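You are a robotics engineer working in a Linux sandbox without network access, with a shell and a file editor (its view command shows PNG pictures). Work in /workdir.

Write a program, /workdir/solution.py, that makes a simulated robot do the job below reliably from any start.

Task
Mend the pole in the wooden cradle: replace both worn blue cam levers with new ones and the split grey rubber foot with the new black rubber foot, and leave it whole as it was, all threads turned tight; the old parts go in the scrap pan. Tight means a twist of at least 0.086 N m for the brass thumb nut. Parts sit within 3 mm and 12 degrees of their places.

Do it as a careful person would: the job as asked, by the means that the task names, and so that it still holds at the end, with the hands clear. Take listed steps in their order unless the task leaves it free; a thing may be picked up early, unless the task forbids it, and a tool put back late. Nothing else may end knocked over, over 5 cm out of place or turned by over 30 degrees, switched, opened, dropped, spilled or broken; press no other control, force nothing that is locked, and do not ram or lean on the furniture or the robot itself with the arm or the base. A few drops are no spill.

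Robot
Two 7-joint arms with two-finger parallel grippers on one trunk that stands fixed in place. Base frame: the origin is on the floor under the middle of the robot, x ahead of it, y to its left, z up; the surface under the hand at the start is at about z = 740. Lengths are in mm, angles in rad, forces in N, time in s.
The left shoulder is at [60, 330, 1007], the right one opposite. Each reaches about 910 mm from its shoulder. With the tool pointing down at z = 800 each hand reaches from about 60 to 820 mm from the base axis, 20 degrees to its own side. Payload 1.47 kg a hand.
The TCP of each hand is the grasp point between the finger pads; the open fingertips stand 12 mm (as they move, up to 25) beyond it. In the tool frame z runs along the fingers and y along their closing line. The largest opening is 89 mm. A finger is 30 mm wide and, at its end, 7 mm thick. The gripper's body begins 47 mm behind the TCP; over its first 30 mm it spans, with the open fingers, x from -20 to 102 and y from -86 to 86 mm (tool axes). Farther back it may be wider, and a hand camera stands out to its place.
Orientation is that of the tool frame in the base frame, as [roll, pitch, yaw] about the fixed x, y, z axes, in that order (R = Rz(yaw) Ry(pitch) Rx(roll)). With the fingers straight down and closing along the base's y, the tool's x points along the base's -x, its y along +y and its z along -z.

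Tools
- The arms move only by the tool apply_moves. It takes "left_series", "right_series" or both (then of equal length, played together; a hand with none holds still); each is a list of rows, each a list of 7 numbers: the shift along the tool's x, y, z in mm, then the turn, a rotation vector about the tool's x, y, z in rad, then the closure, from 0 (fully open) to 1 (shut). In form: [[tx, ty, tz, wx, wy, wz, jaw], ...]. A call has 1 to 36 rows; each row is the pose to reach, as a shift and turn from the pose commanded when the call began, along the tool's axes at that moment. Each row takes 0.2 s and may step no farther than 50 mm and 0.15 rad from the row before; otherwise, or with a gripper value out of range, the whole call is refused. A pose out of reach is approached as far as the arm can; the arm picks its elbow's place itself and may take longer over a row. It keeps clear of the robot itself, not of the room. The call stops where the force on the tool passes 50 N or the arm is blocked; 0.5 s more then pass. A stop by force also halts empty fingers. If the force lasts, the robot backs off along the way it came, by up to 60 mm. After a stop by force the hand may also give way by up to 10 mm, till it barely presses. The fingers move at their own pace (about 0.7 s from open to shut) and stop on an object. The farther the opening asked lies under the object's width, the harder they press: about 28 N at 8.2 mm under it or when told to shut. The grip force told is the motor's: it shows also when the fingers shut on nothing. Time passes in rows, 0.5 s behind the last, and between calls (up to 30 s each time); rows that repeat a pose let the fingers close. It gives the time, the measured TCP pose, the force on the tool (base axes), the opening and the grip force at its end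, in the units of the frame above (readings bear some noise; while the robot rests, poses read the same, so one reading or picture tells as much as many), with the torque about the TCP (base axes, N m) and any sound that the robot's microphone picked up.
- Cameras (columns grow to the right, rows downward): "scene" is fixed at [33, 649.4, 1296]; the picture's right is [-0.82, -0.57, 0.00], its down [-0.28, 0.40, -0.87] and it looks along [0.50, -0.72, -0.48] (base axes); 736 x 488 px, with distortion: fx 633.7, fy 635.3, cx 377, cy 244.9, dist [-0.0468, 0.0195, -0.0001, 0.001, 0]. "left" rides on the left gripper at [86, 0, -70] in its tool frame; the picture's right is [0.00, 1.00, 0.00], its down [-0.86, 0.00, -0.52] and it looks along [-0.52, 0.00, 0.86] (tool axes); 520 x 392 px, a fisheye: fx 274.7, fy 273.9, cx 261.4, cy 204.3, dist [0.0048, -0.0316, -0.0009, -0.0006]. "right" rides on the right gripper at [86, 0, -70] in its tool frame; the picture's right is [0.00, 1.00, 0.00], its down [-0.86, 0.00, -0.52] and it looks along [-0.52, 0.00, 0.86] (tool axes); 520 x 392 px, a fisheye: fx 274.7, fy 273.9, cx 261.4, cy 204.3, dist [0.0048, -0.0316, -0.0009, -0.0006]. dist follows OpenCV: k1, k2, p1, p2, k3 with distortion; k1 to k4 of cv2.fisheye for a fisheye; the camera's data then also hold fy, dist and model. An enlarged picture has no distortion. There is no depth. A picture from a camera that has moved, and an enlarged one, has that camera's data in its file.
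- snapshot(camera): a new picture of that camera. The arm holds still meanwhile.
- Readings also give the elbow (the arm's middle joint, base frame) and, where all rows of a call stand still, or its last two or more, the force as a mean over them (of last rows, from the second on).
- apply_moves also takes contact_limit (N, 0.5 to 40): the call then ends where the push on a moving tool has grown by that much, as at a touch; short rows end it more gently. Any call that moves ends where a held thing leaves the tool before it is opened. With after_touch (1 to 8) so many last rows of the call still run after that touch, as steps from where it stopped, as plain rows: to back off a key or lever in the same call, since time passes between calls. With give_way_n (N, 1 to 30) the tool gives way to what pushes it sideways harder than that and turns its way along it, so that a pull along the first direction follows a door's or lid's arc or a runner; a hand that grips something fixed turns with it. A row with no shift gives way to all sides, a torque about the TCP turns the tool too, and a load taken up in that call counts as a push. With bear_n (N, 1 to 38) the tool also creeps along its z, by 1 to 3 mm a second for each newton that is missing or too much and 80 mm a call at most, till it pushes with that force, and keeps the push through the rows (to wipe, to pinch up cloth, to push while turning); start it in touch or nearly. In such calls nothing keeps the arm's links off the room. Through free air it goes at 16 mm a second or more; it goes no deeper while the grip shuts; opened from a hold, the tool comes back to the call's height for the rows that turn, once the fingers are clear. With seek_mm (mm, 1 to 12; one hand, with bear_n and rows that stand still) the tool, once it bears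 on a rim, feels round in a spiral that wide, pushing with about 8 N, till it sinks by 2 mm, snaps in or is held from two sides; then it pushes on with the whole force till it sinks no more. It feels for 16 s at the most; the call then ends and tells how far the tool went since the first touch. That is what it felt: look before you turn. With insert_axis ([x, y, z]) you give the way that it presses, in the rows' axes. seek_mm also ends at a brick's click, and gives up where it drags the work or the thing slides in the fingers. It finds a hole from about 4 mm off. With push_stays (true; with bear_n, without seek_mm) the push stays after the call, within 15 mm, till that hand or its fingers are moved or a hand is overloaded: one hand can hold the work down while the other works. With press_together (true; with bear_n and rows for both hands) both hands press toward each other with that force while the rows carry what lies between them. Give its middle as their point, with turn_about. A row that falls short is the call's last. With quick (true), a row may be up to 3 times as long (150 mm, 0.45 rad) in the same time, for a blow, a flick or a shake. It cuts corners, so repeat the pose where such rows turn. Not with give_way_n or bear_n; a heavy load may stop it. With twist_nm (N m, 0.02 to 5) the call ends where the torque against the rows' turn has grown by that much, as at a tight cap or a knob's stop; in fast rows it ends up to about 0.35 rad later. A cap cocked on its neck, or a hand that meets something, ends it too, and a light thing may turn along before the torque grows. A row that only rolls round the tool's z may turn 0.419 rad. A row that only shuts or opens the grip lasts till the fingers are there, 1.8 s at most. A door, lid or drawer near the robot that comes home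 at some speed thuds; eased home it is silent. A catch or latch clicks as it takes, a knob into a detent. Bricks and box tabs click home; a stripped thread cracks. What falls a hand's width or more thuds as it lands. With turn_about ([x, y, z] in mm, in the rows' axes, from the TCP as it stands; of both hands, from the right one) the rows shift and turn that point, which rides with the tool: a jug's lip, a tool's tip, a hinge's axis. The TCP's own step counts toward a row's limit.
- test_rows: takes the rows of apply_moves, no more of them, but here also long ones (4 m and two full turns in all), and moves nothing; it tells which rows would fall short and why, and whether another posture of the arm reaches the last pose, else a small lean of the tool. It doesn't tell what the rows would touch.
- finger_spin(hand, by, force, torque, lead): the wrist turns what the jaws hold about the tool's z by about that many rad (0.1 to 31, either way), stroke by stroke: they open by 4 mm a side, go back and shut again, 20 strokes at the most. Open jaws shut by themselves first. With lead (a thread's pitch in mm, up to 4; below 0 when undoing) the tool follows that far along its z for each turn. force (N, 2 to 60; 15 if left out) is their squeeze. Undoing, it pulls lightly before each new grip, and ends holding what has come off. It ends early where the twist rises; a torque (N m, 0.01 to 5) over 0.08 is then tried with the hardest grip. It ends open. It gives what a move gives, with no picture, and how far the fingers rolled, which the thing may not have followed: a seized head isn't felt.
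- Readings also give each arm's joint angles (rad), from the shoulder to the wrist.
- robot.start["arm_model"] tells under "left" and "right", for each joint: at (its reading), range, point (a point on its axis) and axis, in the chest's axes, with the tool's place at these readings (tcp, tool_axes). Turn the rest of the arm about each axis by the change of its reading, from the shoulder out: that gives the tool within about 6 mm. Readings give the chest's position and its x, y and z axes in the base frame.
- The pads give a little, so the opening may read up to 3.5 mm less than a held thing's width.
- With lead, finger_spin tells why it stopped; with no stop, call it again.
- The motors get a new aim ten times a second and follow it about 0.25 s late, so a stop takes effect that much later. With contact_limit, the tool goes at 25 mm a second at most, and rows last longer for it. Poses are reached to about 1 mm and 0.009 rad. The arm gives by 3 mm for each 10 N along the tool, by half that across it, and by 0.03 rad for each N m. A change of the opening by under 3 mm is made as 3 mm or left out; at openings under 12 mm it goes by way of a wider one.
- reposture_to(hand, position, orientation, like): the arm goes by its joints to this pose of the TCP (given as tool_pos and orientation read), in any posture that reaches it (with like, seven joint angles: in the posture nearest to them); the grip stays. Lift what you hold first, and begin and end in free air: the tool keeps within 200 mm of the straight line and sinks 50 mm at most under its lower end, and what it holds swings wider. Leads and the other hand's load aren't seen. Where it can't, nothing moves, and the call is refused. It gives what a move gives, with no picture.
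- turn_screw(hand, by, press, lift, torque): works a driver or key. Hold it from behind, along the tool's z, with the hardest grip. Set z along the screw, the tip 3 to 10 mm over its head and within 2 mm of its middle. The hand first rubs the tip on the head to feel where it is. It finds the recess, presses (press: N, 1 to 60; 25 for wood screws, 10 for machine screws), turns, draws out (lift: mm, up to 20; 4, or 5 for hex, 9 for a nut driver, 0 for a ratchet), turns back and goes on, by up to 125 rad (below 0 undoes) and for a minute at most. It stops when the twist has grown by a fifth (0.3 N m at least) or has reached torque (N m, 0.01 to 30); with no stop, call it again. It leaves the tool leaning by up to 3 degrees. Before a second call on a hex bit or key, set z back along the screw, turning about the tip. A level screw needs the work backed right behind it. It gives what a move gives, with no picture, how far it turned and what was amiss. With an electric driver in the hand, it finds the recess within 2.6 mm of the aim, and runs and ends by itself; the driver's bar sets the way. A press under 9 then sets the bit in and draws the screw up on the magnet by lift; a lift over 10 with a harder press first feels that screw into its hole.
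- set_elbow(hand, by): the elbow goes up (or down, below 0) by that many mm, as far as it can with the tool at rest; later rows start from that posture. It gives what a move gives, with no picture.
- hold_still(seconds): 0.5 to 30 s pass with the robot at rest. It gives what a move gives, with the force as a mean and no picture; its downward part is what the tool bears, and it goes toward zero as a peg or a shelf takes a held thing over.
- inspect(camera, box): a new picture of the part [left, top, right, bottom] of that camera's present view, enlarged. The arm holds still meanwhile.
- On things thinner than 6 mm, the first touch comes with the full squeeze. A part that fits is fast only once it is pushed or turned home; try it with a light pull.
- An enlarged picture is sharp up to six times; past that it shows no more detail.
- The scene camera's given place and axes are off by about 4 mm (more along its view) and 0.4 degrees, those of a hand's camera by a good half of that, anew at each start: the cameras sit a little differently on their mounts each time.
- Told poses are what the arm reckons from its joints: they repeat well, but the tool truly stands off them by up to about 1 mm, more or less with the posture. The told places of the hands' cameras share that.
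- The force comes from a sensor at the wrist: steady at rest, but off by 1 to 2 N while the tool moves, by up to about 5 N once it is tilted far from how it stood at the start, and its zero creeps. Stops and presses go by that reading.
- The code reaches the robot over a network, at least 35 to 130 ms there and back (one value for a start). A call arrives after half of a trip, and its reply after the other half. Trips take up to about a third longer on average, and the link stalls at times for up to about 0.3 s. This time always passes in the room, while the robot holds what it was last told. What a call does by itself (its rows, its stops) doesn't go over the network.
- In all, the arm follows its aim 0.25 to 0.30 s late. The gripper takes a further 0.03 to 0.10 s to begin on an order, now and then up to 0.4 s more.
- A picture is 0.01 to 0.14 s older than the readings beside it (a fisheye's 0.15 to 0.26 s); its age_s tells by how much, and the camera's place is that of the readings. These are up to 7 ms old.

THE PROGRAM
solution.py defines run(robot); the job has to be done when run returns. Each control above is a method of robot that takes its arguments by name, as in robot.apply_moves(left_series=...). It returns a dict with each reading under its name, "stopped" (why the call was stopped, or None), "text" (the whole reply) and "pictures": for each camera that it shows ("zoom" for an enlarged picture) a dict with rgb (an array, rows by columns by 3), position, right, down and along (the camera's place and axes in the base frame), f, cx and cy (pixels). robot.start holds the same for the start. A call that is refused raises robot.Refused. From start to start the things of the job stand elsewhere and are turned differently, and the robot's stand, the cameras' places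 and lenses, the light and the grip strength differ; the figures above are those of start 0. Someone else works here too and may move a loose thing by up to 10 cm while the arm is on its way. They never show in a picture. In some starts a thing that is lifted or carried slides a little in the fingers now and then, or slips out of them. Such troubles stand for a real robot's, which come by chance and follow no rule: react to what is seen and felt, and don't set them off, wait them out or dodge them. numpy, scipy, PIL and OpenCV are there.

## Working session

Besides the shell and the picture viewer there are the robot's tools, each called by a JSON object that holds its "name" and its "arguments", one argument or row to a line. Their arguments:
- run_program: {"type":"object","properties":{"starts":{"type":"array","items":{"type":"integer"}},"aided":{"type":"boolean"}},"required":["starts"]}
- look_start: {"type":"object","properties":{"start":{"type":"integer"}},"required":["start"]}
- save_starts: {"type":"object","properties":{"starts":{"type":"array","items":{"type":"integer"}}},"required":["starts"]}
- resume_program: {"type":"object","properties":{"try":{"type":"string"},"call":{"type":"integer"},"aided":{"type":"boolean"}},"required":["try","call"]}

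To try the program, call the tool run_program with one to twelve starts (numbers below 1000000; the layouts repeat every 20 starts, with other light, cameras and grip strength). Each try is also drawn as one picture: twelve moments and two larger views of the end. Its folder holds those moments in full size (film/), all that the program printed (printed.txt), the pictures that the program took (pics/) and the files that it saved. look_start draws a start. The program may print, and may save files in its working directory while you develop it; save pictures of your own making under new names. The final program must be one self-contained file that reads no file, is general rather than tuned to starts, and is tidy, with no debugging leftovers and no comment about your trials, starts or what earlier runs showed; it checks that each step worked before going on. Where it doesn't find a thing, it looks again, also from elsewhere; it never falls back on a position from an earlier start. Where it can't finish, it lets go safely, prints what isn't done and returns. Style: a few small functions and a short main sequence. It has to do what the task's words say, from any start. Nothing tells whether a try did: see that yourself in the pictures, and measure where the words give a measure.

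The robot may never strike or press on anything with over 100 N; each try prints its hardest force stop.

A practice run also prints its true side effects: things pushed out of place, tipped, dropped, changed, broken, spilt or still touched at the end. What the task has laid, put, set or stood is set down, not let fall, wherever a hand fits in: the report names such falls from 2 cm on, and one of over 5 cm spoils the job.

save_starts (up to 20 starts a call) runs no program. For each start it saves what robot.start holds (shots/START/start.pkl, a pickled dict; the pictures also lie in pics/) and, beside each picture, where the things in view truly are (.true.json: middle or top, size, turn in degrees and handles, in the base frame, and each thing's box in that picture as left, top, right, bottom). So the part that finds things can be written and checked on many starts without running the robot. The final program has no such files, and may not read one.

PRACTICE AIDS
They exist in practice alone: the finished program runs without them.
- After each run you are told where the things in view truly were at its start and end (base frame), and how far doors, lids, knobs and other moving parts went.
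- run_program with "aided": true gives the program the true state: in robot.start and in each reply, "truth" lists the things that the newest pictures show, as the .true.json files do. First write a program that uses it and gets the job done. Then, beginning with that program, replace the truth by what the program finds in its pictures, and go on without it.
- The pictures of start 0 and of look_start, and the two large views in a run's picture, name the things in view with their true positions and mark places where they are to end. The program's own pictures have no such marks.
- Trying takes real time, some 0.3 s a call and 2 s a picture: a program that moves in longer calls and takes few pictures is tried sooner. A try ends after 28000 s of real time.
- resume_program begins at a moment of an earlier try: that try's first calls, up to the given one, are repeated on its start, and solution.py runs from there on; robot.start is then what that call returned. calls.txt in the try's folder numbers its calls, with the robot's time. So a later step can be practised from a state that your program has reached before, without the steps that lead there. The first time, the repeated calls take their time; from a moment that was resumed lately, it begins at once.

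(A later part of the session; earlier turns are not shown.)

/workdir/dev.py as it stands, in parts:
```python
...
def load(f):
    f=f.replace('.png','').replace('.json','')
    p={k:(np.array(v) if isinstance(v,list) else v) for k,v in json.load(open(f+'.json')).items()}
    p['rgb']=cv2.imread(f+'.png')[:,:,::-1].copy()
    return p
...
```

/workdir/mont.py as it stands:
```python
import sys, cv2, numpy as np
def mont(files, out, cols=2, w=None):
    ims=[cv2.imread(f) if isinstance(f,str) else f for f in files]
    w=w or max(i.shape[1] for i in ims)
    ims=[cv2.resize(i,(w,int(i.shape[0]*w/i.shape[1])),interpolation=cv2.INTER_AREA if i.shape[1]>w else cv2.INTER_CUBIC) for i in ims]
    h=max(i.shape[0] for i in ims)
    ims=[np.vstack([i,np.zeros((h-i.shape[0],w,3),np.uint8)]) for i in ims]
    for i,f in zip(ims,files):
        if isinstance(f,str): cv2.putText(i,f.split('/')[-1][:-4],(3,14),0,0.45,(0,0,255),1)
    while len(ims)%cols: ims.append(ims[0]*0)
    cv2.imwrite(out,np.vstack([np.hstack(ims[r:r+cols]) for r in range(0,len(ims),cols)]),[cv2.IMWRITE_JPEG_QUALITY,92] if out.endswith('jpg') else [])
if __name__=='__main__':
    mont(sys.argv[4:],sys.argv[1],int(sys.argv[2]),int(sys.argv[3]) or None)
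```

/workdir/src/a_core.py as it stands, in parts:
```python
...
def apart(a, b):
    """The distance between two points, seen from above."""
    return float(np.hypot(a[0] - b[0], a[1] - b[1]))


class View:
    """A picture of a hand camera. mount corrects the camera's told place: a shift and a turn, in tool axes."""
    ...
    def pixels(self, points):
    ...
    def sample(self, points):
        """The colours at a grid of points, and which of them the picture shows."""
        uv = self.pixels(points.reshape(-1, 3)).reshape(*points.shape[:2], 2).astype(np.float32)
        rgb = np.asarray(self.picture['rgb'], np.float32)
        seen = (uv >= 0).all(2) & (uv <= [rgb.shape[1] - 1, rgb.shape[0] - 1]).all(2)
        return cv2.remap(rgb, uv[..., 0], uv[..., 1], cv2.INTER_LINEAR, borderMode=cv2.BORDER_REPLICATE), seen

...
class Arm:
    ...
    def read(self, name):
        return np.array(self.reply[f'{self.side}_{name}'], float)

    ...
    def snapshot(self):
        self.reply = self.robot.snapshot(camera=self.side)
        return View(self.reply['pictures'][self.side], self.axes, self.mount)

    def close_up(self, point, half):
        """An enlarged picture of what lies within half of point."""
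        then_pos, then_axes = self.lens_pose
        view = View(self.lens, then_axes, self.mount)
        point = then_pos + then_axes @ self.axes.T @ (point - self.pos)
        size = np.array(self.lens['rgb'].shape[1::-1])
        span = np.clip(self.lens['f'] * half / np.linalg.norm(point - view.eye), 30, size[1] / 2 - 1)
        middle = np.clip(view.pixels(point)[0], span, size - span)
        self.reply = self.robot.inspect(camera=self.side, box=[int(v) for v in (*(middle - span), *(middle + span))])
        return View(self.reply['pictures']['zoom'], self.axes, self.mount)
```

{"name": "run_program", "arguments": {
  "starts": [1,7,19],
  "aided": true
}}

```text
start 1: the program crashed; ended at 7 s after 4 calls; force stops 0; side effects: none; picture: runs/012_start1/film.png
truly, at the start (base frame, mm): white cam lever middle [560.0, 428.0, 770.0], turned -90.0 degrees; white cam lever middle [560.0, 328.0, 770.0], turned -90.0 degrees; brass thumb nut middle [636.0, 220.0, 805.0], turned -90.0 degrees; brass thumb nut middle [636.0, 145.0, 805.0], turned -90.0 degrees; black rubber foot middle [558.0, 110.0, 767.0], turned -90.0 degrees; worn blue cam lever middle [638.0, 238.0, 799.0], turned -90.0 degrees; worn blue cam lever middle [638.0, 163.0, 799.0], turned -90.0 degrees; split grey rubber foot middle [658.0, 16.0, 787.0], turned 180.0 degrees; scrap pan middle [611.0, -141.0, 773.0], turned 7.0 degrees; pole service board middle [608.0, 240.0, 769.0], turned -90.0 degrees; teal hire pole middle [650.0, 335.0, 793.0], turned -90.0 degrees
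truly, at the end (base frame, mm): white cam lever middle [560.0, 428.0, 770.0], turned -90.0 degrees; white cam lever middle [560.0, 328.0, 770.0], turned -90.0 degrees; brass thumb nut middle [636.0, 220.0, 805.0], turned -90.0 degrees; brass thumb nut middle [636.0, 145.0, 805.0], turned -90.0 degrees; black rubber foot middle [558.0, 110.0, 767.0], turned -90.0 degrees; worn blue cam lever middle [638.0, 238.0, 799.0], turned -90.0 degrees; worn blue cam lever middle [638.0, 163.0, 799.0], turned -90.0 degrees; split grey rubber foot middle [658.0, 16.0, 787.0], turned 180.0 degrees; scrap pan middle [611.0, -141.0, 773.0], turned 7.0 degrees; pole service board middle [608.0, 240.0, 769.0], turned -90.0 degrees; teal hire pole middle [650.0, 335.0, 793.0], turned -90.0 degrees; pole leaflet middle [834.0, 326.0, 873.0], turned -88.0 degrees; green hiking shorts middle [679.0, -442.0, 773.0], its own corners (two of the hem, then the upper outer ends) [[631.0, -432.0, 741.0], [637.0, -549.0, 741.0], [746.0, -564.0, 745.0], [772.0, -415.0, 743.0]], the middle of its top edge [701.0, -519.0, 741.0], 19% lying open
left 2.2 [ 330.   299.6 1000.2] 1.5695974315474355 [ 0.387 -0.742 -0.211  2.553 -0.148  1.323 -1.306] [ -83.9  401.  1257.9]
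right 4.3 [ 329.7 -300.4 1000.2] -1.572590282981478 [ 0.384 -0.747 -0.215  2.557 -0.147  1.321 -1.309] [ -86.1 -401.1 1257. ]
Traceback (most recent call last):
  File "solution.py", line 177, in run
    keep('first', a, a.close_up(mid, 80))
                     ~~~~~~~~~~^^^^^^^^^
  File "solution.py", line 157, in close_up
    return View(self.reply['pictures']['zoom'], self.axes, self.mount)
                                                ^^^^^^^^^
  File "solution.py", line 101, in axes
    return Rotation.from_euler('xyz', self.read('orientation')).as_matrix()
                                      ~~~~~~~~~^^^^^^^^^^^^^^^
  File "solution.py", line 93, in read
    return np.array(self.reply[f'{self.side}_{name}'], float)
                    ~~~~~~~~~~^^^^^^^^^^^^^^^^^^^^^^^
KeyError: 'left_orientation'

start 7: the program crashed; ended at 10 s after 4 calls; force stops 0; side effects: none; picture: runs/012_start7/film.png
truly, at the start (base frame, mm): white cam lever middle [410.0, 378.0, 770.0], turned -90.0 degrees; white cam lever middle [410.0, 278.0, 770.0], turned -90.0 degrees; brass thumb nut middle [486.0, 170.0, 805.0], turned -90.0 degrees; brass thumb nut middle [486.0, 95.0, 805.0], turned -90.0 degrees; black rubber foot middle [408.0, 60.0, 767.0], turned -90.0 degrees; worn blue cam lever middle [488.0, 188.0, 799.0], turned -90.0 degrees; worn blue cam lever middle [488.0, 113.0, 799.0], turned -90.0 degrees; split grey rubber foot middle [508.0, -34.0, 787.0], turned 180.0 degrees; scrap pan middle [344.0, -126.0, 771.0], turned 95.0 degrees; teal hire pole middle [501.0, 285.0, 793.0], turned -90.0 degrees; pole service board middle [458.0, 190.0, 769.0], turned -90.0 degrees; pole leaflet middle [711.0, 236.0, 873.0], turned -99.0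 degrees
truly, at the end (base frame, mm): white cam lever middle [410.0, 378.0, 770.0], turned -90.0 degrees; white cam lever middle [410.0, 278.0, 770.0], turned -90.0 degrees; brass thumb nut middle [486.0, 170.0, 805.0], turned -90.0 degrees; brass thumb nut middle [486.0, 95.0, 805.0], turned -90.0 degrees; black rubber foot middle [408.0, 60.0, 767.0], turned -90.0 degrees; worn blue cam lever middle [488.0, 188.0, 799.0], turned -90.0 degrees; worn blue cam lever middle [488.0, 113.0, 799.0], turned -90.0 degrees; split grey rubber foot middle [508.0, -34.0, 787.0], turned 180.0 degrees; scrap pan middle [344.0, -126.0, 771.0], turned 95.0 degrees; pole service board middle [458.0, 190.0, 769.0], turned -90.0 degrees; teal hire pole middle [501.0, 285.0, 793.0], turned -90.0 degrees; pole leaflet middle [711.0, 236.0, 873.0], turned -99.0 degrees; green hiking shorts middle [529.0, -493.0, 773.0], its own corners (two of the hem, then the upper outer ends) [[481.0, -483.0, 741.0], [487.0, -600.0, 741.0], [596.0, -614.0, 745.0], [622.0, -465.0, 743.0]], the middle of its top edge [550.0, -569.0, 741.0], 19% lying open
left 5.3 [329.6 300.1 999.9] 1.5685926535897932 [ 0.38  -0.745 -0.208  2.557 -0.145  1.321 -1.311] [ -84.9  399.8 1257.1]
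right 7.4 [ 329.4 -300.2  999.1] -1.5745938388963214 [ 0.386 -0.747 -0.211  2.56  -0.148  1.319 -1.302] [ -85.1 -400.9 1257. ]
Traceback (most recent call last):
  File "solution.py", line 177, in run
    keep('first', a, a.close_up(mid, 80))
                     ~~~~~~~~~~^^^^^^^^^
  File "solution.py", line 157, in close_up
    return View(self.reply['pictures']['zoom'], self.axes, self.mount)
                                                ^^^^^^^^^
  File "solution.py", line 101, in axes
    return Rotation.from_euler('xyz', self.read('orientation')).as_matrix()
                                      ~~~~~~~~~^^^^^^^^^^^^^^^
  File "solution.py", line 93, in read
    return np.array(self.reply[f'{self.side}_{name}'], float)
                    ~~~~~~~~~~^^^^^^^^^^^^^^^^^^^^^^^
KeyError: 'left_orientation'

start 19: the program crashed; ended at 10 s after 4 calls; force stops 0; side effects: none; picture: runs/012_start19/film.png
truly, at the start (base frame, mm): white cam lever middle [410.0, 428.0, 770.0], turned -90.0 degrees; white cam lever middle [410.0, 328.0, 770.0], turned -90.0 degrees; brass thumb nut middle [486.0, 220.0, 805.0], turned -90.0 degrees; brass thumb nut middle [486.0, 145.0, 805.0], turned -90.0 degrees; black rubber foot middle [408.0, 110.0, 767.0], turned -90.0 degrees; worn blue cam lever middle [488.0, 238.0, 799.0], turned -90.0 degrees; worn blue cam lever middle [488.0, 163.0, 799.0], turned -90.0 degrees; split grey rubber foot middle [508.0, 16.0, 787.0], turned 180.0 degrees; scrap pan middle [395.0, -148.0, 773.0], turned 91.0 degrees; teal hire pole middle [500.0, 335.0, 793.0], turned -90.0 degrees; pole service board middle [458.0, 240.0, 769.0], turned -90.0 degrees; pole leaflet middle [792.0, 263.0, 873.0], turned -91.0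 degrees
truly, at the end (base frame, mm): white cam lever middle [410.0, 428.0, 770.0], turned -90.0 degrees; white cam lever middle [410.0, 328.0, 770.0], turned -90.0 degrees; brass thumb nut middle [486.0, 220.0, 805.0], turned -90.0 degrees; brass thumb nut middle [486.0, 145.0, 805.0], turned -90.0 degrees; black rubber foot middle [408.0, 110.0, 767.0], turned -90.0 degrees; worn blue cam lever middle [488.0, 238.0, 799.0], turned -90.0 degrees; worn blue cam lever middle [488.0, 163.0, 799.0], turned -90.0 degrees; split grey rubber foot middle [508.0, 16.0, 787.0], turned 180.0 degrees; scrap pan middle [395.0, -148.0, 773.0], turned 91.0 degrees; pole service board middle [458.0, 240.0, 769.0], turned -90.0 degrees; teal hire pole middle [500.0, 335.0, 793.0], turned -90.0 degrees; green hiking shorts middle [529.0, -442.0, 773.0], its own corners (two of the hem, then the upper outer ends) [[481.0, -432.0, 741.0], [487.0, -549.0, 741.0], [596.0, -564.0, 745.0], [622.0, -415.0, 743.0]], the middle of its top edge [551.0, -519.0, 741.0], 19% lying open; pole leaflet middle [792.0, 263.0, 873.0], turned -91.0 degrees
left 5.4 [ 330.1  299.7 1000.2] 1.5655938388963215 [ 0.367 -0.742 -0.195  2.557 -0.138  1.319 -1.319] [ -86.3  397.1 1258. ]
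right 7.5 [ 329.8 -300.3 1000. ] -1.5705896903338443 [ 0.382 -0.747 -0.215  2.557 -0.145  1.321 -1.311] [ -86.  -401.1 1257. ]
Traceback (most recent call last):
  File "solution.py", line 177, in run
    keep('first', a, a.close_up(mid, 80))
                     ~~~~~~~~~~^^^^^^^^^
  File "solution.py", line 157, in close_up
    return View(self.reply['pictures']['zoom'], self.axes, self.mount)
                                                ^^^^^^^^^
  File "solution.py", line 101, in axes
    return Rotation.from_euler('xyz', self.read('orientation')).as_matrix()
                                      ~~~~~~~~~^^^^^^^^^^^^^^^
  File "solution.py", line 93, in read
    return np.array(self.reply[f'{self.side}_{name}'], float)
                    ~~~~~~~~~~^^^^^^^^^^^^^^^^^^^^^^^
KeyError: 'left_orientation'
```

```bash
cd /workdir/src && python3 - <<'EOF'
s=open('a_core.py').read()
s=s.replace("""        self.reply = self.robot.snapshot(camera=self.side)
        return View(self.reply['pictures'][self.side], self.axes, self.mount)""","""        return View(self.robot.snapshot(camera=self.side)['pictures'][self.side], self.axes, self.mount)""")
s=s.replace("""        self.reply = self.robot.inspect(camera=self.side, box=[int(v) for v in (*(middle - span), *(middle + span))])
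        return View(self.reply['pictures']['zoom'], self.axes, self.mount)""","""        reply = self.robot.inspect(camera=self.side, box=[int(v) for v in (*(middle - span), *(middle + span))])
        return View(reply['pictures']['zoom'], self.axes, self.mount)""")
open('a_core.py','w').write(s)
EOF
cat a_core.py t_collect.py > ../solution.py
```

```text
(no output)
```

{"name": "run_program", "arguments": {
  "starts": [1,2,6,7,8,19],
  "aided": true
}}

```text
start 1: the program ran to its end; ended at 60 s after 39 calls; force stops 0; side effects: none; picture: runs/013_start1/film.png
truly, at the start (base frame, mm): white cam lever middle [560.0, 428.0, 770.0], turned -90.0 degrees; white cam lever middle [560.0, 328.0, 770.0], turned -90.0 degrees; brass thumb nut middle [636.0, 220.0, 805.0], turned -90.0 degrees; brass thumb nut middle [636.0, 145.0, 805.0], turned -90.0 degrees; black rubber foot middle [558.0, 110.0, 767.0], turned -90.0 degrees; worn blue cam lever middle [638.0, 238.0, 799.0], turned -90.0 degrees; worn blue cam lever middle [638.0, 163.0, 799.0], turned -90.0 degrees; split grey rubber foot middle [658.0, 16.0, 787.0], turned 180.0 degrees; scrap pan middle [611.0, -141.0, 773.0], turned 7.0 degrees; pole service board middle [608.0, 240.0, 769.0], turned -90.0 degrees; teal hire pole middle [650.0, 335.0, 793.0], turned -90.0 degrees
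truly, at the end (base frame, mm): white cam lever middle [560.0, 428.0, 770.0], turned -90.0 degrees; white cam lever middle [560.0, 328.0, 770.0], turned -90.0 degrees; brass thumb nut middle [636.0, 220.0, 805.0], turned -90.0 degrees; brass thumb nut middle [636.0, 145.0, 805.0], turned -90.0 degrees; black rubber foot middle [558.0, 110.0, 767.0], turned -90.0 degrees; worn blue cam lever middle [638.0, 238.0, 799.0], turned -90.0 degrees; worn blue cam lever middle [638.0, 163.0, 799.0], turned -90.0 degrees; split grey rubber foot middle [658.0, 16.0, 787.0], turned 180.0 degrees; scrap pan middle [611.0, -141.0, 773.0], turned 7.0 degrees; pole service board middle [608.0, 240.0, 769.0], turned -90.0 degrees; teal hire pole middle [650.0, 335.0, 793.0], turned -90.0 degrees; green hiking shorts middle [679.0, -442.0, 773.0], its own corners (two of the hem, then the upper outer ends) [[631.0, -432.0, 741.0], [637.0, -549.0, 741.0], [746.0, -564.0, 745.0], [772.0, -415.0, 743.0]], the middle of its top edge [701.0, -519.0, 741.0], 19% lying open
left 2.2 [ 330.   299.6 1000.2] 1.5695974315474355 [ 0.387 -0.742 -0.211  2.553 -0.148  1.323 -1.306] [ -83.9  401.  1257.9]
right 4.3 [ 329.7 -300.4 1000.2] -1.572590282981478 [ 0.384 -0.747 -0.215  2.557 -0.147  1.321 -1.309] [ -86.1 -401.1 1257. ]
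left 0.4 -2.62 [ 0.3 -0.1  0.5] [-6.  1. -0.]
left 1.6 -1.499 [0.2 0.4 0.2] [-3. -2.  6.]
left 2.8 -0.393 [0.3 0.2 0.4] [-3. -4. -0.]
left 4.0 0.703 [0.4 0.4 0.1] [-4. -5.  1.]
touch [636.  145.3 835. ] [0.1 0.2 0.4]
right 0.4 -1.99 [-1.6  1.  -1.1] [-3. -3.  3.]
right 1.6 -0.873 [-1.4  0.7 -0.6] [0. 2. 4.]
right 2.8 0.253 [-0.9  1.3 -1.3] [1. 0. 2.]
right 4.0 1.393 [-1.2  0.9 -0.8] [3. 0. 6.]

start 2: the program ran to its end; ended at 59 s after 39 calls; force stops 0; side effects: none; picture: runs/013_start2/film.png
truly, at the start (base frame, mm): white cam lever middle [510.0, 328.0, 770.0], turned -90.0 degrees; white cam lever middle [510.0, 228.0, 770.0], turned -90.0 degrees; brass thumb nut middle [586.0, 120.0, 805.0], turned -90.0 degrees; brass thumb nut middle [586.0, 45.0, 805.0], turned -90.0 degrees; black rubber foot middle [508.0, 10.0, 767.0], turned -90.0 degrees; worn blue cam lever middle [588.0, 138.0, 799.0], turned -90.0 degrees; worn blue cam lever middle [588.0, 63.0, 799.0], turned -90.0 degrees; split grey rubber foot middle [608.0, -84.0, 787.0], turned 180.0 degrees; scrap pan middle [557.0, -313.0, 771.0], turned -25.0 degrees; teal hire pole middle [600.0, 235.0, 793.0], turned -90.0 degrees; pole service board middle [558.0, 140.0, 769.0], turned -90.0 degrees
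truly, at the end (base frame, mm): white cam lever middle [510.0, 328.0, 770.0], turned -90.0 degrees; white cam lever middle [510.0, 228.0, 770.0], turned -90.0 degrees; brass thumb nut middle [587.0, 120.0, 805.0], turned -90.0 degrees; brass thumb nut middle [587.0, 45.0, 805.0], turned -90.0 degrees; black rubber foot middle [508.0, 10.0, 767.0], turned -90.0 degrees; worn blue cam lever middle [588.0, 138.0, 799.0], turned -90.0 degrees; worn blue cam lever middle [589.0, 63.0, 799.0], turned -90.0 degrees; split grey rubber foot middle [608.0, -84.0, 787.0], turned -180.0 degrees; scrap pan middle [557.0, -313.0, 771.0], turned -25.0 degrees; teal hire pole middle [601.0, 235.0, 793.0], turned -90.0 degrees; pole service board middle [558.0, 140.0, 769.0], turned -90.0 degrees; green hiking shorts middle [629.0, -542.0, 773.0], its own corners (two of the hem, then the upper outer ends) [[581.0, -532.0, 741.0], [587.0, -649.0, 741.0], [696.0, -664.0, 745.0], [722.0, -515.0, 743.0]], the middle of its top edge [651.0, -619.0, 741.0], 19% lying open
left 2.4 [329.8 300.1 999.6] 1.5695950241981083 [ 0.38  -0.745 -0.211  2.559 -0.143  1.319 -1.312] [ -85.1  400.  1257.1]
right 4.5 [ 330.2 -300.3 1000.5] -1.5705914682832653 [ 0.384 -0.745 -0.211  2.555 -0.148  1.321 -1.306] [ -84.9 -399.9 1257.1]
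left 0.4 -2.365 [-0.1  1.2 -0.4] [ 1.  1. -0.]
left 1.6 -1.26 [ 0.   0.4 -1. ] [ 2. -0.  3.]
left 2.8 -0.147 [ 0.3  0.5 -1. ] [ 3. -1.  3.]
left 4.0 0.953 [ 0.1  0.7 -0.2] [1. 1. 1.]
touch [586.4  45.8 835.1] [-0.2 -0.1  0.2]
right 0.4 -2.086 [-1.5  0.7 -1.1] [-4.  0.  5.]
right 1.6 -0.956 [-1.4  0.6 -1.1] [ 0.  6. -1.]
right 2.8 0.154 [-1.5  0.9 -0.8] [0. 4. 4.]
right 4.0 1.276 [-1.2  0.8 -1.2] [0. 3. 6.]

start 6: the program ran to its end; ended at 59 s after 39 calls; force stops 0; side effects: none; picture: runs/013_start6/film.png
truly, at the start (base frame, mm): white cam lever middle [360.0, 328.0, 770.0], turned -90.0 degrees; white cam lever middle [360.0, 228.0, 770.0], turned -90.0 degrees; brass thumb nut middle [436.0, 120.0, 805.0], turned -90.0 degrees; brass thumb nut middle [436.0, 45.0, 805.0], turned -90.0 degrees; black rubber foot middle [358.0, 10.0, 767.0], turned -90.0 degrees; worn blue cam lever middle [438.0, 138.0, 799.0], turned -90.0 degrees; worn blue cam lever middle [438.0, 63.0, 799.0], turned -90.0 degrees; split grey rubber foot middle [458.0, -84.0, 787.0], turned 180.0 degrees; scrap pan middle [289.0, -175.0, 770.0], turned -75.0 degrees; teal hire pole middle [451.0, 235.0, 793.0], turned -90.0 degrees; pole service board middle [408.0, 140.0, 769.0], turned -90.0 degrees
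truly, at the end (base frame, mm): white cam lever middle [360.0, 328.0, 770.0], turned -90.0 degrees; white cam lever middle [360.0, 228.0, 770.0], turned -90.0 degrees; brass thumb nut middle [436.0, 120.0, 805.0], turned -90.0 degrees; brass thumb nut middle [436.0, 45.0, 805.0], turned -90.0 degrees; black rubber foot middle [358.0, 10.0, 767.0], turned -90.0 degrees; worn blue cam lever middle [438.0, 138.0, 799.0], turned -90.0 degrees; worn blue cam lever middle [438.0, 63.0, 799.0], turned -90.0 degrees; split grey rubber foot middle [458.0, -84.0, 787.0], turned 180.0 degrees; scrap pan middle [289.0, -175.0, 770.0], turned -75.0 degrees; teal hire pole middle [451.0, 235.0, 793.0], turned -90.0 degrees; pole service board middle [408.0, 140.0, 769.0], turned -90.0 degrees; green hiking shorts middle [479.0, -543.0, 773.0], its own corners (two of the hem, then the upper outer ends) [[431.0, -533.0, 741.0], [437.0, -650.0, 741.0], [546.0, -664.0, 745.0], [572.0, -515.0, 743.0]], the middle of its top edge [500.0, -619.0, 741.0], 19% lying open; pole leaflet middle [735.0, 200.0, 873.0], turned -101.0 degrees
left 2.0 [329.9 299.8 999.5] 1.574592653589793 [ 0.387 -0.742 -0.215  2.555 -0.148  1.321 -1.302] [ -83.9  401.1 1257.9]
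right 4.2 [ 330.  -300.5 1000.1] -1.5725974315474358 [ 0.384 -0.744 -0.211  2.555 -0.15   1.323 -1.304] [ -84.9 -400.  1256.9]
left 0.4 -2.18 [-0.5 -0.4  0.9] [ 1. -2. -3.]
left 1.6 -0.988 [-0.5 -0.3  1.1] [ 3. -1. -8.]
left 2.8 0.211 [0.1 0.  1.1] [ 0. -4. -5.]
left 4.0 1.403 [-0.4  0.   0.7] [-2. -6. -4.]
touch [436.3  44.6 835.2] [ 0.1 -0.2  0.4]
right 0.4 -1.892 [-1.1  0.8 -0.8] [ 1. -1.  6.]
right 1.6 -0.763 [-1.1  0.3  0.1] [-2.  2.  2.]
right 2.8 0.365 [-0.8  0.8 -0.4] [-0.  2.  2.]
right 4.0 1.478 [-0.9  0.6 -0.1] [ 0. -0.  3.]

start 7: the program ran to its end; ended at 60 s after 39 calls; force stops 0; side effects: none; picture: runs/013_start7/film.png
truly, at the start (base frame, mm): white cam lever middle [410.0, 378.0, 770.0], turned -90.0 degrees; white cam lever middle [410.0, 278.0, 770.0], turned -90.0 degrees; brass thumb nut middle [486.0, 170.0, 805.0], turned -90.0 degrees; brass thumb nut middle [486.0, 95.0, 805.0], turned -90.0 degrees; black rubber foot middle [408.0, 60.0, 767.0], turned -90.0 degrees; worn blue cam lever middle [488.0, 188.0, 799.0], turned -90.0 degrees; worn blue cam lever middle [488.0, 113.0, 799.0], turned -90.0 degrees; split grey rubber foot middle [508.0, -34.0, 787.0], turned 180.0 degrees; scrap pan middle [344.0, -126.0, 771.0], turned 95.0 degrees; teal hire pole middle [501.0, 285.0, 793.0], turned -90.0 degrees; pole service board middle [458.0, 190.0, 769.0], turned -90.0 degrees; pole leaflet middle [711.0, 236.0, 873.0], turned -99.0 degrees
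truly, at the end (base frame, mm): white cam lever middle [410.0, 378.0, 770.0], turned -90.0 degrees; white cam lever middle [410.0, 278.0, 770.0], turned -90.0 degrees; brass thumb nut middle [486.0, 170.0, 805.0], turned -90.0 degrees; brass thumb nut middle [486.0, 95.0, 805.0], turned -90.0 degrees; black rubber foot middle [408.0, 60.0, 767.0], turned -90.0 degrees; worn blue cam lever middle [488.0, 188.0, 799.0], turned -90.0 degrees; worn blue cam lever middle [488.0, 113.0, 799.0], turned -90.0 degrees; split grey rubber foot middle [508.0, -34.0, 787.0], turned 180.0 degrees; scrap pan middle [344.0, -126.0, 771.0], turned 95.0 degrees; teal hire pole middle [501.0, 285.0, 793.0], turned -90.0 degrees; pole service board middle [458.0, 190.0, 769.0], turned -90.0 degrees; green hiking shorts middle [529.0, -493.0, 773.0], its own corners (two of the hem, then the upper outer ends) [[481.0, -483.0, 741.0], [487.0, -600.0, 741.0], [596.0, -614.0, 745.0], [622.0, -465.0, 743.0]], the middle of its top edge [550.0, -569.0, 741.0], 19% lying open; pole leaflet middle [711.0, 236.0, 873.0], turned -99.0 degrees
left 5.3 [329.6 300.1 999.9] 1.5685926535897932 [ 0.38  -0.745 -0.208  2.557 -0.145  1.321 -1.311] [ -84.9  399.8 1257.1]
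right 7.4 [ 329.4 -300.2  999.1] -1.5745938388963214 [ 0.386 -0.747 -0.211  2.56  -0.148  1.319 -1.302] [ -85.1 -400.9 1257. ]
left 0.4 -2.354 [1.  0.5 0.5] [-1.  2.  3.]
left 1.6 -1.182 [0.8 0.2 0.2] [-2. -1.  3.]
left 2.8 0.009 [0.8 0.1 0.3] [ 0. -4.  5.]
left 4.0 1.169 [ 0.6 -0.1  0.4] [ 1. -3.  2.]
touch [486.6  95.4 834.4] [ 0.3 -0.1  0.2]
right 0.4 -1.888 [-0.7  1.3  0.3] [-3. -1.  2.]
right 1.6 -0.782 [-0.9  0.6 -0.2] [ 2.  4. -1.]
right 2.8 0.337 [-0.7  0.8 -0.2] [1. 2. 3.]
right 4.0 1.443 [-1.   0.9  0.6] [-1.  1.  6.]

start 8: the program ran to its end; ended at 63 s after 39 calls; force stops 0; side effects: none; picture: runs/013_start8/film.png
truly, at the start (base frame, mm): white cam lever middle [510.0, 378.0, 770.0], turned -90.0 degrees; white cam lever middle [510.0, 278.0, 770.0], turned -90.0 degrees; brass thumb nut middle [586.0, 170.0, 805.0], turned -90.0 degrees; brass thumb nut middle [586.0, 95.0, 805.0], turned -90.0 degrees; black rubber foot middle [508.0, 60.0, 767.0], turned -90.0 degrees; worn blue cam lever middle [588.0, 188.0, 799.0], turned -90.0 degrees; worn blue cam lever middle [588.0, 113.0, 799.0], turned -90.0 degrees; split grey rubber foot middle [608.0, -34.0, 787.0], turned 180.0 degrees; scrap pan middle [486.0, -157.0, 773.0], turned -41.0 degrees; teal hire pole middle [601.0, 285.0, 793.0], turned -90.0 degrees; pole service board middle [558.0, 190.0, 769.0], turned -90.0 degrees
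truly, at the end (base frame, mm): white cam lever middle [510.0, 378.0, 770.0], turned -90.0 degrees; white cam lever middle [510.0, 278.0, 770.0], turned -90.0 degrees; brass thumb nut middle [586.0, 170.0, 805.0], turned -90.0 degrees; brass thumb nut middle [586.0, 95.0, 805.0], turned -90.0 degrees; black rubber foot middle [508.0, 60.0, 767.0], turned -90.0 degrees; worn blue cam lever middle [588.0, 188.0, 799.0], turned -90.0 degrees; worn blue cam lever middle [588.0, 113.0, 799.0], turned -90.0 degrees; split grey rubber foot middle [608.0, -34.0, 787.0], turned 180.0 degrees; scrap pan middle [486.0, -157.0, 773.0], turned -41.0 degrees; teal hire pole middle [601.0, 285.0, 793.0], turned -90.0 degrees; pole service board middle [558.0, 190.0, 769.0], turned -90.0 degrees; green hiking shorts middle [629.0, -493.0, 773.0], its own corners (two of the hem, then the upper outer ends) [[581.0, -483.0, 741.0], [587.0, -600.0, 741.0], [696.0, -614.0, 745.0], [722.0, -465.0, 743.0]], the middle of its top edge [650.0, -569.0, 741.0], 19% lying open
left 5.5 [ 329.8  299.5 1000.2] 1.5745782829519286 [ 0.4   -0.749 -0.218  2.559 -0.157  1.321 -1.292] [ -85.2  403.2 1256. ]
right 7.6 [ 329.8 -299.8  999.6] -1.570591468283265 [ 0.382 -0.745 -0.209  2.557 -0.145  1.319 -1.307] [ -84.9 -400.  1256.9]
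left 0.4 -2.478 [-0.9 -0.9 -0.7] [-1.  4. -3.]
left 1.6 -1.36 [-1.2 -1.2 -1.1] [-5. -1. -6.]
left 2.8 -0.244 [-0.7 -1.3 -0.6] [-7. -2. -0.]
left 4.0 0.843 [-1.  -1.5 -0.3] [ 1.  4. -8.]
touch [584.8  93.8 835.3] [0.3 0.2 0.6]
right 0.4 -1.995 [-0.7  0.2  0.2] [-4. -0.  0.]
right 1.6 -0.88 [-1.1 -0.2  0.2] [0. 2. 1.]
right 2.8 0.239 [-1.2  0.1 -0.3] [-0. -0.  3.]
right 4.0 1.386 [-0.8 -0.2 -0.5] [-0.  0.  1.]

start 19: the program ran to its end; ended at 62 s after 39 calls; force stops 0; side effects: none; picture: runs/013_start19/film.png
truly, at the start (base frame, mm): white cam lever middle [410.0, 428.0, 770.0], turned -90.0 degrees; white cam lever middle [410.0, 328.0, 770.0], turned -90.0 degrees; brass thumb nut middle [486.0, 220.0, 805.0], turned -90.0 degrees; brass thumb nut middle [486.0, 145.0, 805.0], turned -90.0 degrees; black rubber foot middle [408.0, 110.0, 767.0], turned -90.0 degrees; worn blue cam lever middle [488.0, 238.0, 799.0], turned -90.0 degrees; worn blue cam lever middle [488.0, 163.0, 799.0], turned -90.0 degrees; split grey rubber foot middle [508.0, 16.0, 787.0], turned 180.0 degrees; scrap pan middle [395.0, -148.0, 773.0], turned 91.0 degrees; teal hire pole middle [500.0, 335.0, 793.0], turned -90.0 degrees; pole service board middle [458.0, 240.0, 769.0], turned -90.0 degrees; pole leaflet middle [792.0, 263.0, 873.0], turned -91.0 degrees
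truly, at the end (base frame, mm): white cam lever middle [410.0, 428.0, 770.0], turned -90.0 degrees; white cam lever middle [410.0, 328.0, 770.0], turned -90.0 degrees; brass thumb nut middle [486.0, 220.0, 805.0], turned -90.0 degrees; brass thumb nut middle [486.0, 145.0, 805.0], turned -90.0 degrees; black rubber foot middle [408.0, 110.0, 767.0], turned -90.0 degrees; worn blue cam lever middle [488.0, 238.0, 799.0], turned -90.0 degrees; worn blue cam lever middle [488.0, 163.0, 799.0], turned -90.0 degrees; split grey rubber foot middle [508.0, 16.0, 787.0], turned 180.0 degrees; scrap pan middle [395.0, -148.0, 773.0], turned 91.0 degrees; pole service board middle [458.0, 240.0, 769.0], turned -90.0 degrees; teal hire pole middle [500.0, 335.0, 793.0], turned -90.0 degrees; green hiking shorts middle [529.0, -442.0, 773.0], its own corners (two of the hem, then the upper outer ends) [[481.0, -432.0, 741.0], [487.0, -549.0, 741.0], [596.0, -564.0, 745.0], [622.0, -415.0, 743.0]], the middle of its top edge [551.0, -519.0, 741.0], 19% lying open
left 5.4 [329.8 299.6 999.8] 1.5705926535897932 [ 0.374 -0.74  -0.202  2.555 -0.14   1.323 -1.312] [ -85.3  398.1 1258. ]
right 7.5 [ 329.9 -300.2 1000.2] -1.5726006168312947 [ 0.384 -0.749 -0.215  2.559 -0.145  1.319 -1.309] [ -86.  -401.1 1257. ]
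left 0.4 -2.445 [0.5 0.6 0.6] [ 2. -1.  3.]
left 1.6 -1.25 [0.3 0.2 0.5] [ 1. -4.  1.]
left 2.8 -0.072 [0.7 0.1 0.6] [ 2. -6.  1.]
left 4.0 1.112 [0.7 0.1 1. ] [-1. -1. -0.]
touch [486.8 145.3 835. ] [-0.3  0.   0.5]
right 0.4 -1.82 [-1.5  0.1  0. ] [-2. -1.  0.]
right 1.6 -0.702 [-1.   0.1  0.5] [0. 4. 1.]
right 2.8 0.403 [-1.4  0.2  0.1] [1. 2. 7.]
right 4.0 1.522 [-1.3  0.7  0.1] [3. 1. 3.]
```

```bash
ls /workdir/runs/013_start1
```

```text
calls.txt
film
film.png
log.pkl
pics
printed.txt
solution.py
```

```bash
cd /workdir; cat > ld.py <<'EOF'
import pickle, glob, sys, numpy as np, cv2
from mont import mont
def logs(run):
    return {int(f.split('start')[1].split('/')[0]): pickle.load(open(f,'rb')) for f in sorted(glob.glob(f'runs/{run}_start*/log.pkl'))}
def bgr(x): return np.clip(x,0,255).astype(np.uint8)[:,:,::-1].copy()
EOF
python3 - <<'EOF'
from ld import *
G=logs('013')
ims=[]
for s,l in G.items():
    t=[e for e in l if e[1]=='left']
    ims+=[bgr(t[i][4]['rgb']) for i in (0,2,3,5,6)]
    t=[e for e in l if e[1]=='right']
    ims+=[bgr(t[i][4]['rgb']) for i in (6,7)]
mont(ims,'tmp/m1.jpg',7,280)
EOF
```

```text
(no output)
```

View /workdir/tmp/m1.jpg

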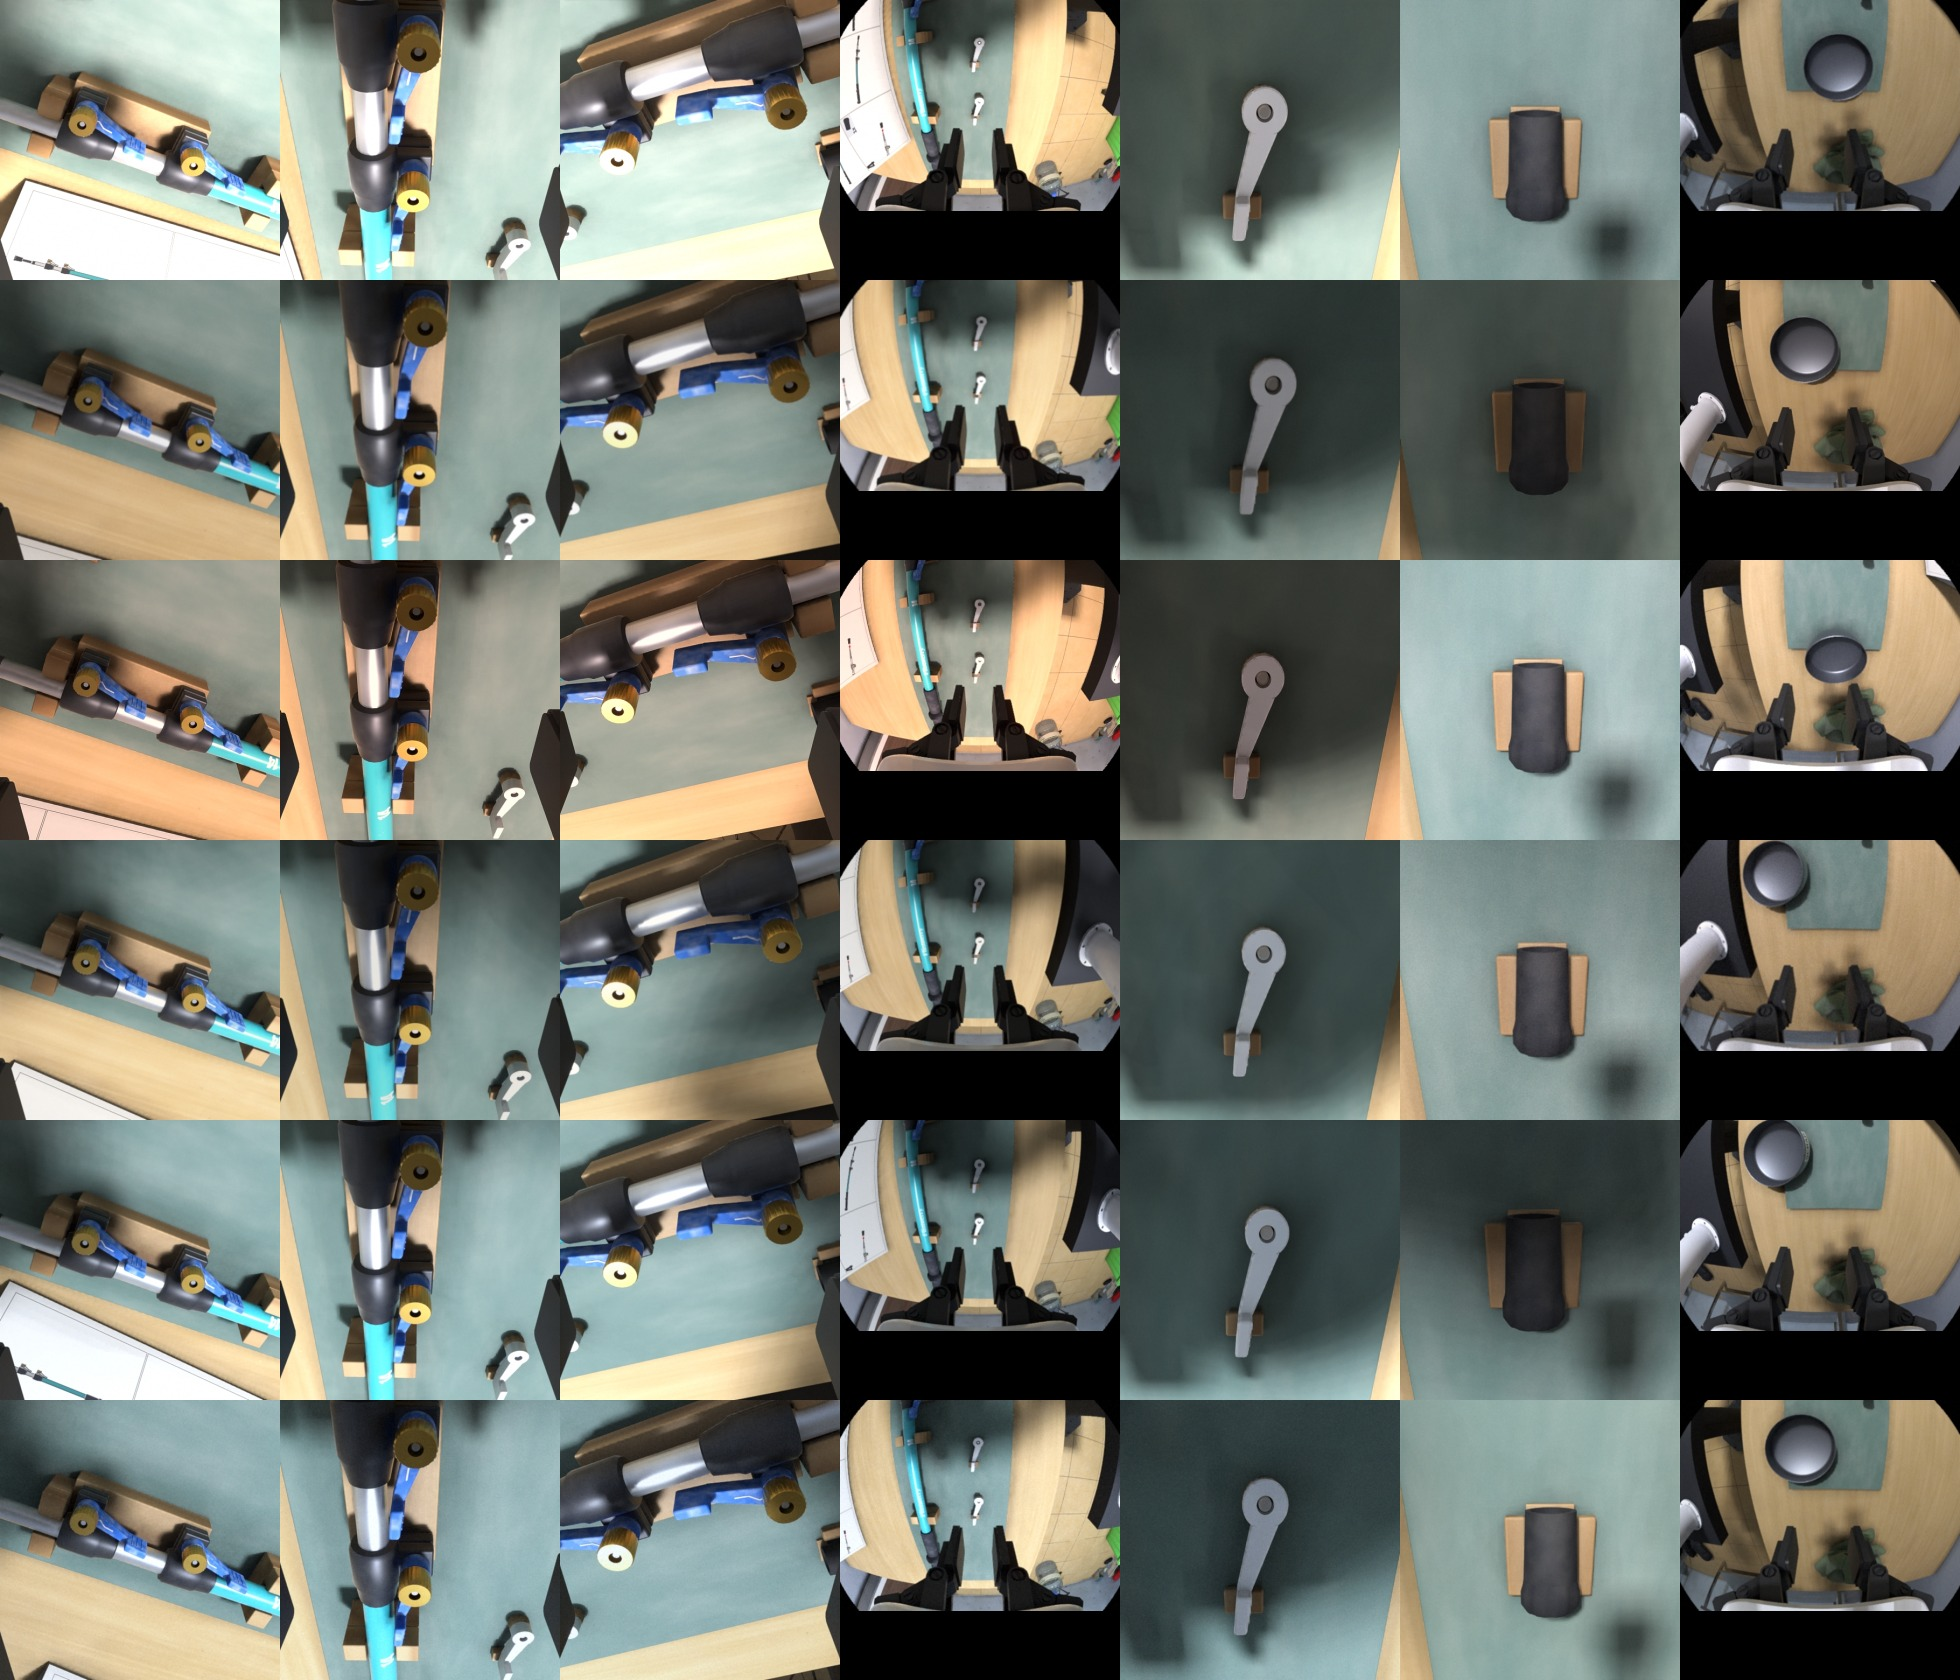

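```bash
cd /workdir; cat > src/b_vision.py <<'EOF'


# ---------------------------------------------------------------- finding things in pictures

class Plan:
    """A view seen from above: a level square, half mm to each side of middle, at grain mm a pixel."""

    def __init__(self, view, middle, half, grain):
        ticks = np.arange(-round(half / grain), round(half / grain) + 1) * grain
        self.view, self.grain = view, grain
        self.points = middle + np.dstack([*np.meshgrid(ticks, ticks), np.zeros((len(ticks),) * 2)])
        rgb, self.seen = view.sample(self.points)
        self.level = np.log(cv2.GaussianBlur(rgb, (0, 0), 1.0) + 12)

    def slopes(self, image):
        """The image's gradient, as complex numbers."""
        down, right = np.gradient(image, axis=(0, 1))
        return right + 1j * down

    def correlate(self, field, pattern):
        """How well the complex pattern, centred on each pixel, agrees with the complex field."""
        field, pattern = field * self.seen, pattern / np.abs(pattern).sum()
        return sum(cv2.filter2D(part(field).astype(np.float32), -1, part(pattern).astype(np.float32),
                                borderType=cv2.BORDER_CONSTANT) for part in (np.real, np.imag))

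    def ring_scores(self, radii):
        """For each pixel, how much of the circles of these radii about it lies on edges (1 at most)."""
        slopes = self.slopes(self.level)
        field = (slopes ** 2).sum(2) / ((np.abs(slopes) ** 2).sum(2) + 0.035 ** 2)
        ticks = np.arange(-int(max(radii) / self.grain) - 2, int(max(radii) / self.grain) + 3)
        offset = ticks + 1j * ticks[:, None]
        weight = sum(np.maximum(0, 1 - np.abs(np.abs(offset) - r / self.grain)) / r for r in radii)
        return self.correlate(field, weight * np.exp(2j * np.angle(offset)))

    def peaks(self, scores, count, spacing):
        """The best places as (score, point), at least spacing apart."""
        scores, found = scores.copy(), []
        for _ in range(count):
            row, column = np.unravel_index(scores.argmax(), scores.shape)
            found.append((float(scores[row, column]), self.points[row, column]))
            cv2.circle(scores, (int(column), int(row)), int(spacing / self.grain), -1.0, -1)
        return found


def fit_circle(view, middle, radius):
    """Fit a level circle to the edges near a guess. Gives its middle, radius and the share of it that was seen."""
    angles = np.linspace(0, 2 * np.pi, 90, endpoint=False)
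    rays = np.column_stack([np.cos(angles), np.sin(angles), np.zeros(90)])
    for width in (0.6, 0.35):
        ticks = radius + np.linspace(-width, width, 41)
        rgb, seen = view.sample(middle + rays[:, None] * ticks[:, None])
        steep = np.linalg.norm(np.gradient(cv2.GaussianBlur(np.sqrt(rgb + 12), (9, 1), 0), axis=1), axis=2)
        crest = np.maximum(steep - 0.7 * steep.max(1, keepdims=True), 1e-9)
        edge = crest @ ticks / crest.sum(1)
        good = seen.all(1) & (np.abs(steep.argmax(1) - 20) < 18)
        if good.sum() < 20:
            return middle, radius, 0.0
        model = np.column_stack([rays[:, :2], np.ones(90)])
        fit = least_squares(lambda p: (model @ p - edge)[good], [0, 0, radius], loss='cauchy', f_scale=0.04).x
        middle, radius = middle + [fit[0], fit[1], 0], fit[2]
    return middle, radius, float(np.mean(good & (np.abs(model @ fit - edge) < 0.1)))


def find_ring(view, guess, radii, within, least=0.45):
    """The middle and inner radius of a level ring near guess, or None."""
    plan = Plan(view, guess, within + max(radii) + 1, min(0.2, min(radii) / 12))
    scores = plan.ring_scores(radii) - (np.linalg.norm(plan.points - guess, axis=2) > within)
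    score, middle = plan.peaks(scores, 1, 1)[0]
    middle, radius, share = fit_circle(view, middle, radii[0])
    return (middle, radius, score, share)
EOF
cat > vt.py <<'EOF'
import sys
exec(open('src/a_core.py').read()); exec(open('src/b_vision.py').read())
from ld import *
np.set_printoptions(precision=2, suppress=True, linewidth=150)
BOARDS={0:(458,40),1:(608,240),2:(558,140),3:(508,40),4:(508,140),5:(508,190),6:(408,140),7:(458,190),8:(558,190),9:(408,90),10:(508,140),11:(408,190),12:(558,90),13:(458,140),14:(558,40),15:(508,40),16:(458,40),17:(508,190),18:(458,90),19:(458,240)}
def studs(s): b=np.array([*BOARDS[s%20],811.]); return [b+[28,-95,0],b+[28,-20,0]]
EOF
python3 - <<'EOF'
exec(open('vt.py').read())
import time
G=logs('013'); M={}
for s,l in G.items():
  for side in ('left','right'):
    obs=[]; N=studs(s); info=[]
    for e in l:
        if e[1]==side and e[0] in('first','cal'):
            v=View(e[4],e[3],np.zeros(6))
            for i,n in enumerate(N):
                m,r,sc,sh=find_ring(v,n,(2.75,7.3),8)
                info.append((r,sc,sh))
                if sc>0.4: obs.append((e,i,v.pixels(m)[0]))
    def res(x):
        out=[]
        for e,i,uv in obs:
            v=View(e[4],e[3],x[:6]); P=np.r_[x[6+2*i:8+2*i],811]
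            out+=list((v.pixels(P)[0]-uv)*np.linalg.norm(P-v.eye)/e[4]['f']/0.15)
        return np.r_[out,x[:3]/3,x[3:6]/0.005]
    f=least_squares(res,np.r_[np.zeros(6),N[0][:2],N[1][:2]],x_scale=[1,1,1,.003,.003,.003,1,1,1,1])
    info=np.array(info); M[s,side]=f.x[:6]
    print(s,side,len(obs),'mount',f.x[:3],f.x[3:6]*1000,'nuts',f.x[6:8]-N[0][:2],f.x[8:]-N[1][:2],'rms',np.round(f.fun[:-6].std()*.15,2),'r',info[:,0].mean().round(2),'score',info[:,1].min().round(2),info[:,1].mean().round(2),'share',info[:,2].min().round(2))
pickle.dump(M,open('tmp/mounts013.pkl','wb'))
EOF
```

```text
1 left 10 mount [0.53 2.64 4.11] [ 1.69 -1.79  1.29] nuts [ 0.49 -0.7 ] [ 0.79 -0.63] rms 0.15 r 2.81 score 0.57 0.72 share 0.7
1 right 10 mount [ 3.25  2.36 -1.05] [1.78 5.1  5.  ] nuts [1.41 0.52] [1.54 2.1 ] rms 0.14 r 2.68 score 0.59 0.75 share 0.7
19 left 10 mount [-1.87  1.02  2.88] [ 4.03 -1.89  3.29] nuts [0.02 0.47] [0.24 0.56] rms 0.07 r 2.69 score 0.64 0.77 share 0.77
19 right 10 mount [1.05 0.8  1.52] [-0.29  0.01 -0.94] nuts [-0.72  0.47] [-0.92  0.3 ] rms 0.07 r 2.81 score 0.73 0.79 share 0.76
2 left 10 mount [ 3.08  0.96 -4.24] [-3.04  2.11 -3.2 ] nuts [ 0.21 -0.3 ] [ 0.08 -0.39] rms 0.1 r 2.68 score 0.76 0.87 share 0.72
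2 right 10 mount [-0.59 -0.21 -1.91] [-2.34  2.05 -2.84] nuts [ 1.71 -0.5 ] [1.66 0.2 ] rms 0.16 r 2.7 score 0.68 0.81 share 0.76
6 left 10 mount [ 1.71  1.9  -2.17] [2.63 0.87 2.52] nuts [ 0.3  -0.68] [ 0.42 -0.42] rms 0.12 r 2.65 score 0.74 0.83 share 0.74
6 right 10 mount [ 0.02 -0.52 -0.69] [-3.38  0.26 -0.59] nuts [1.57 0.14] [1.44 0.23] rms 0.05 r 2.66 score 0.65 0.76 share 0.74
7 left 10 mount [ 3.17  1.73 -2.85] [-2.79  5.04  1.05] nuts [-1.14 -0.57] [-0.8  -0.24] rms 0.06 r 2.65 score 0.73 0.84 share 0.73
7 right 10 mount [-2.57  0.91  5.65] [-1.02  0.19  0.03] nuts [ 0.02 -0.48] [-0.19 -0.3 ] rms 0.19 r 2.86 score 0.54 0.61 share 0.53
8 left 10 mount [-2.12  2.1   3.87] [-0.53  1.92  1.2 ] nuts [ 1.41 -0.03] [1.3  0.05] rms 0.1 r 2.81 score 0.54 0.69 share 0.76
8 right 10 mount [ 1.16 -2.64 -0.82] [-3.06  1.71 -0.46] nuts [0.27 1.35] [0.25 1.37] rms 0.1 r 2.68 score 0.7 0.81 share 0.76
```

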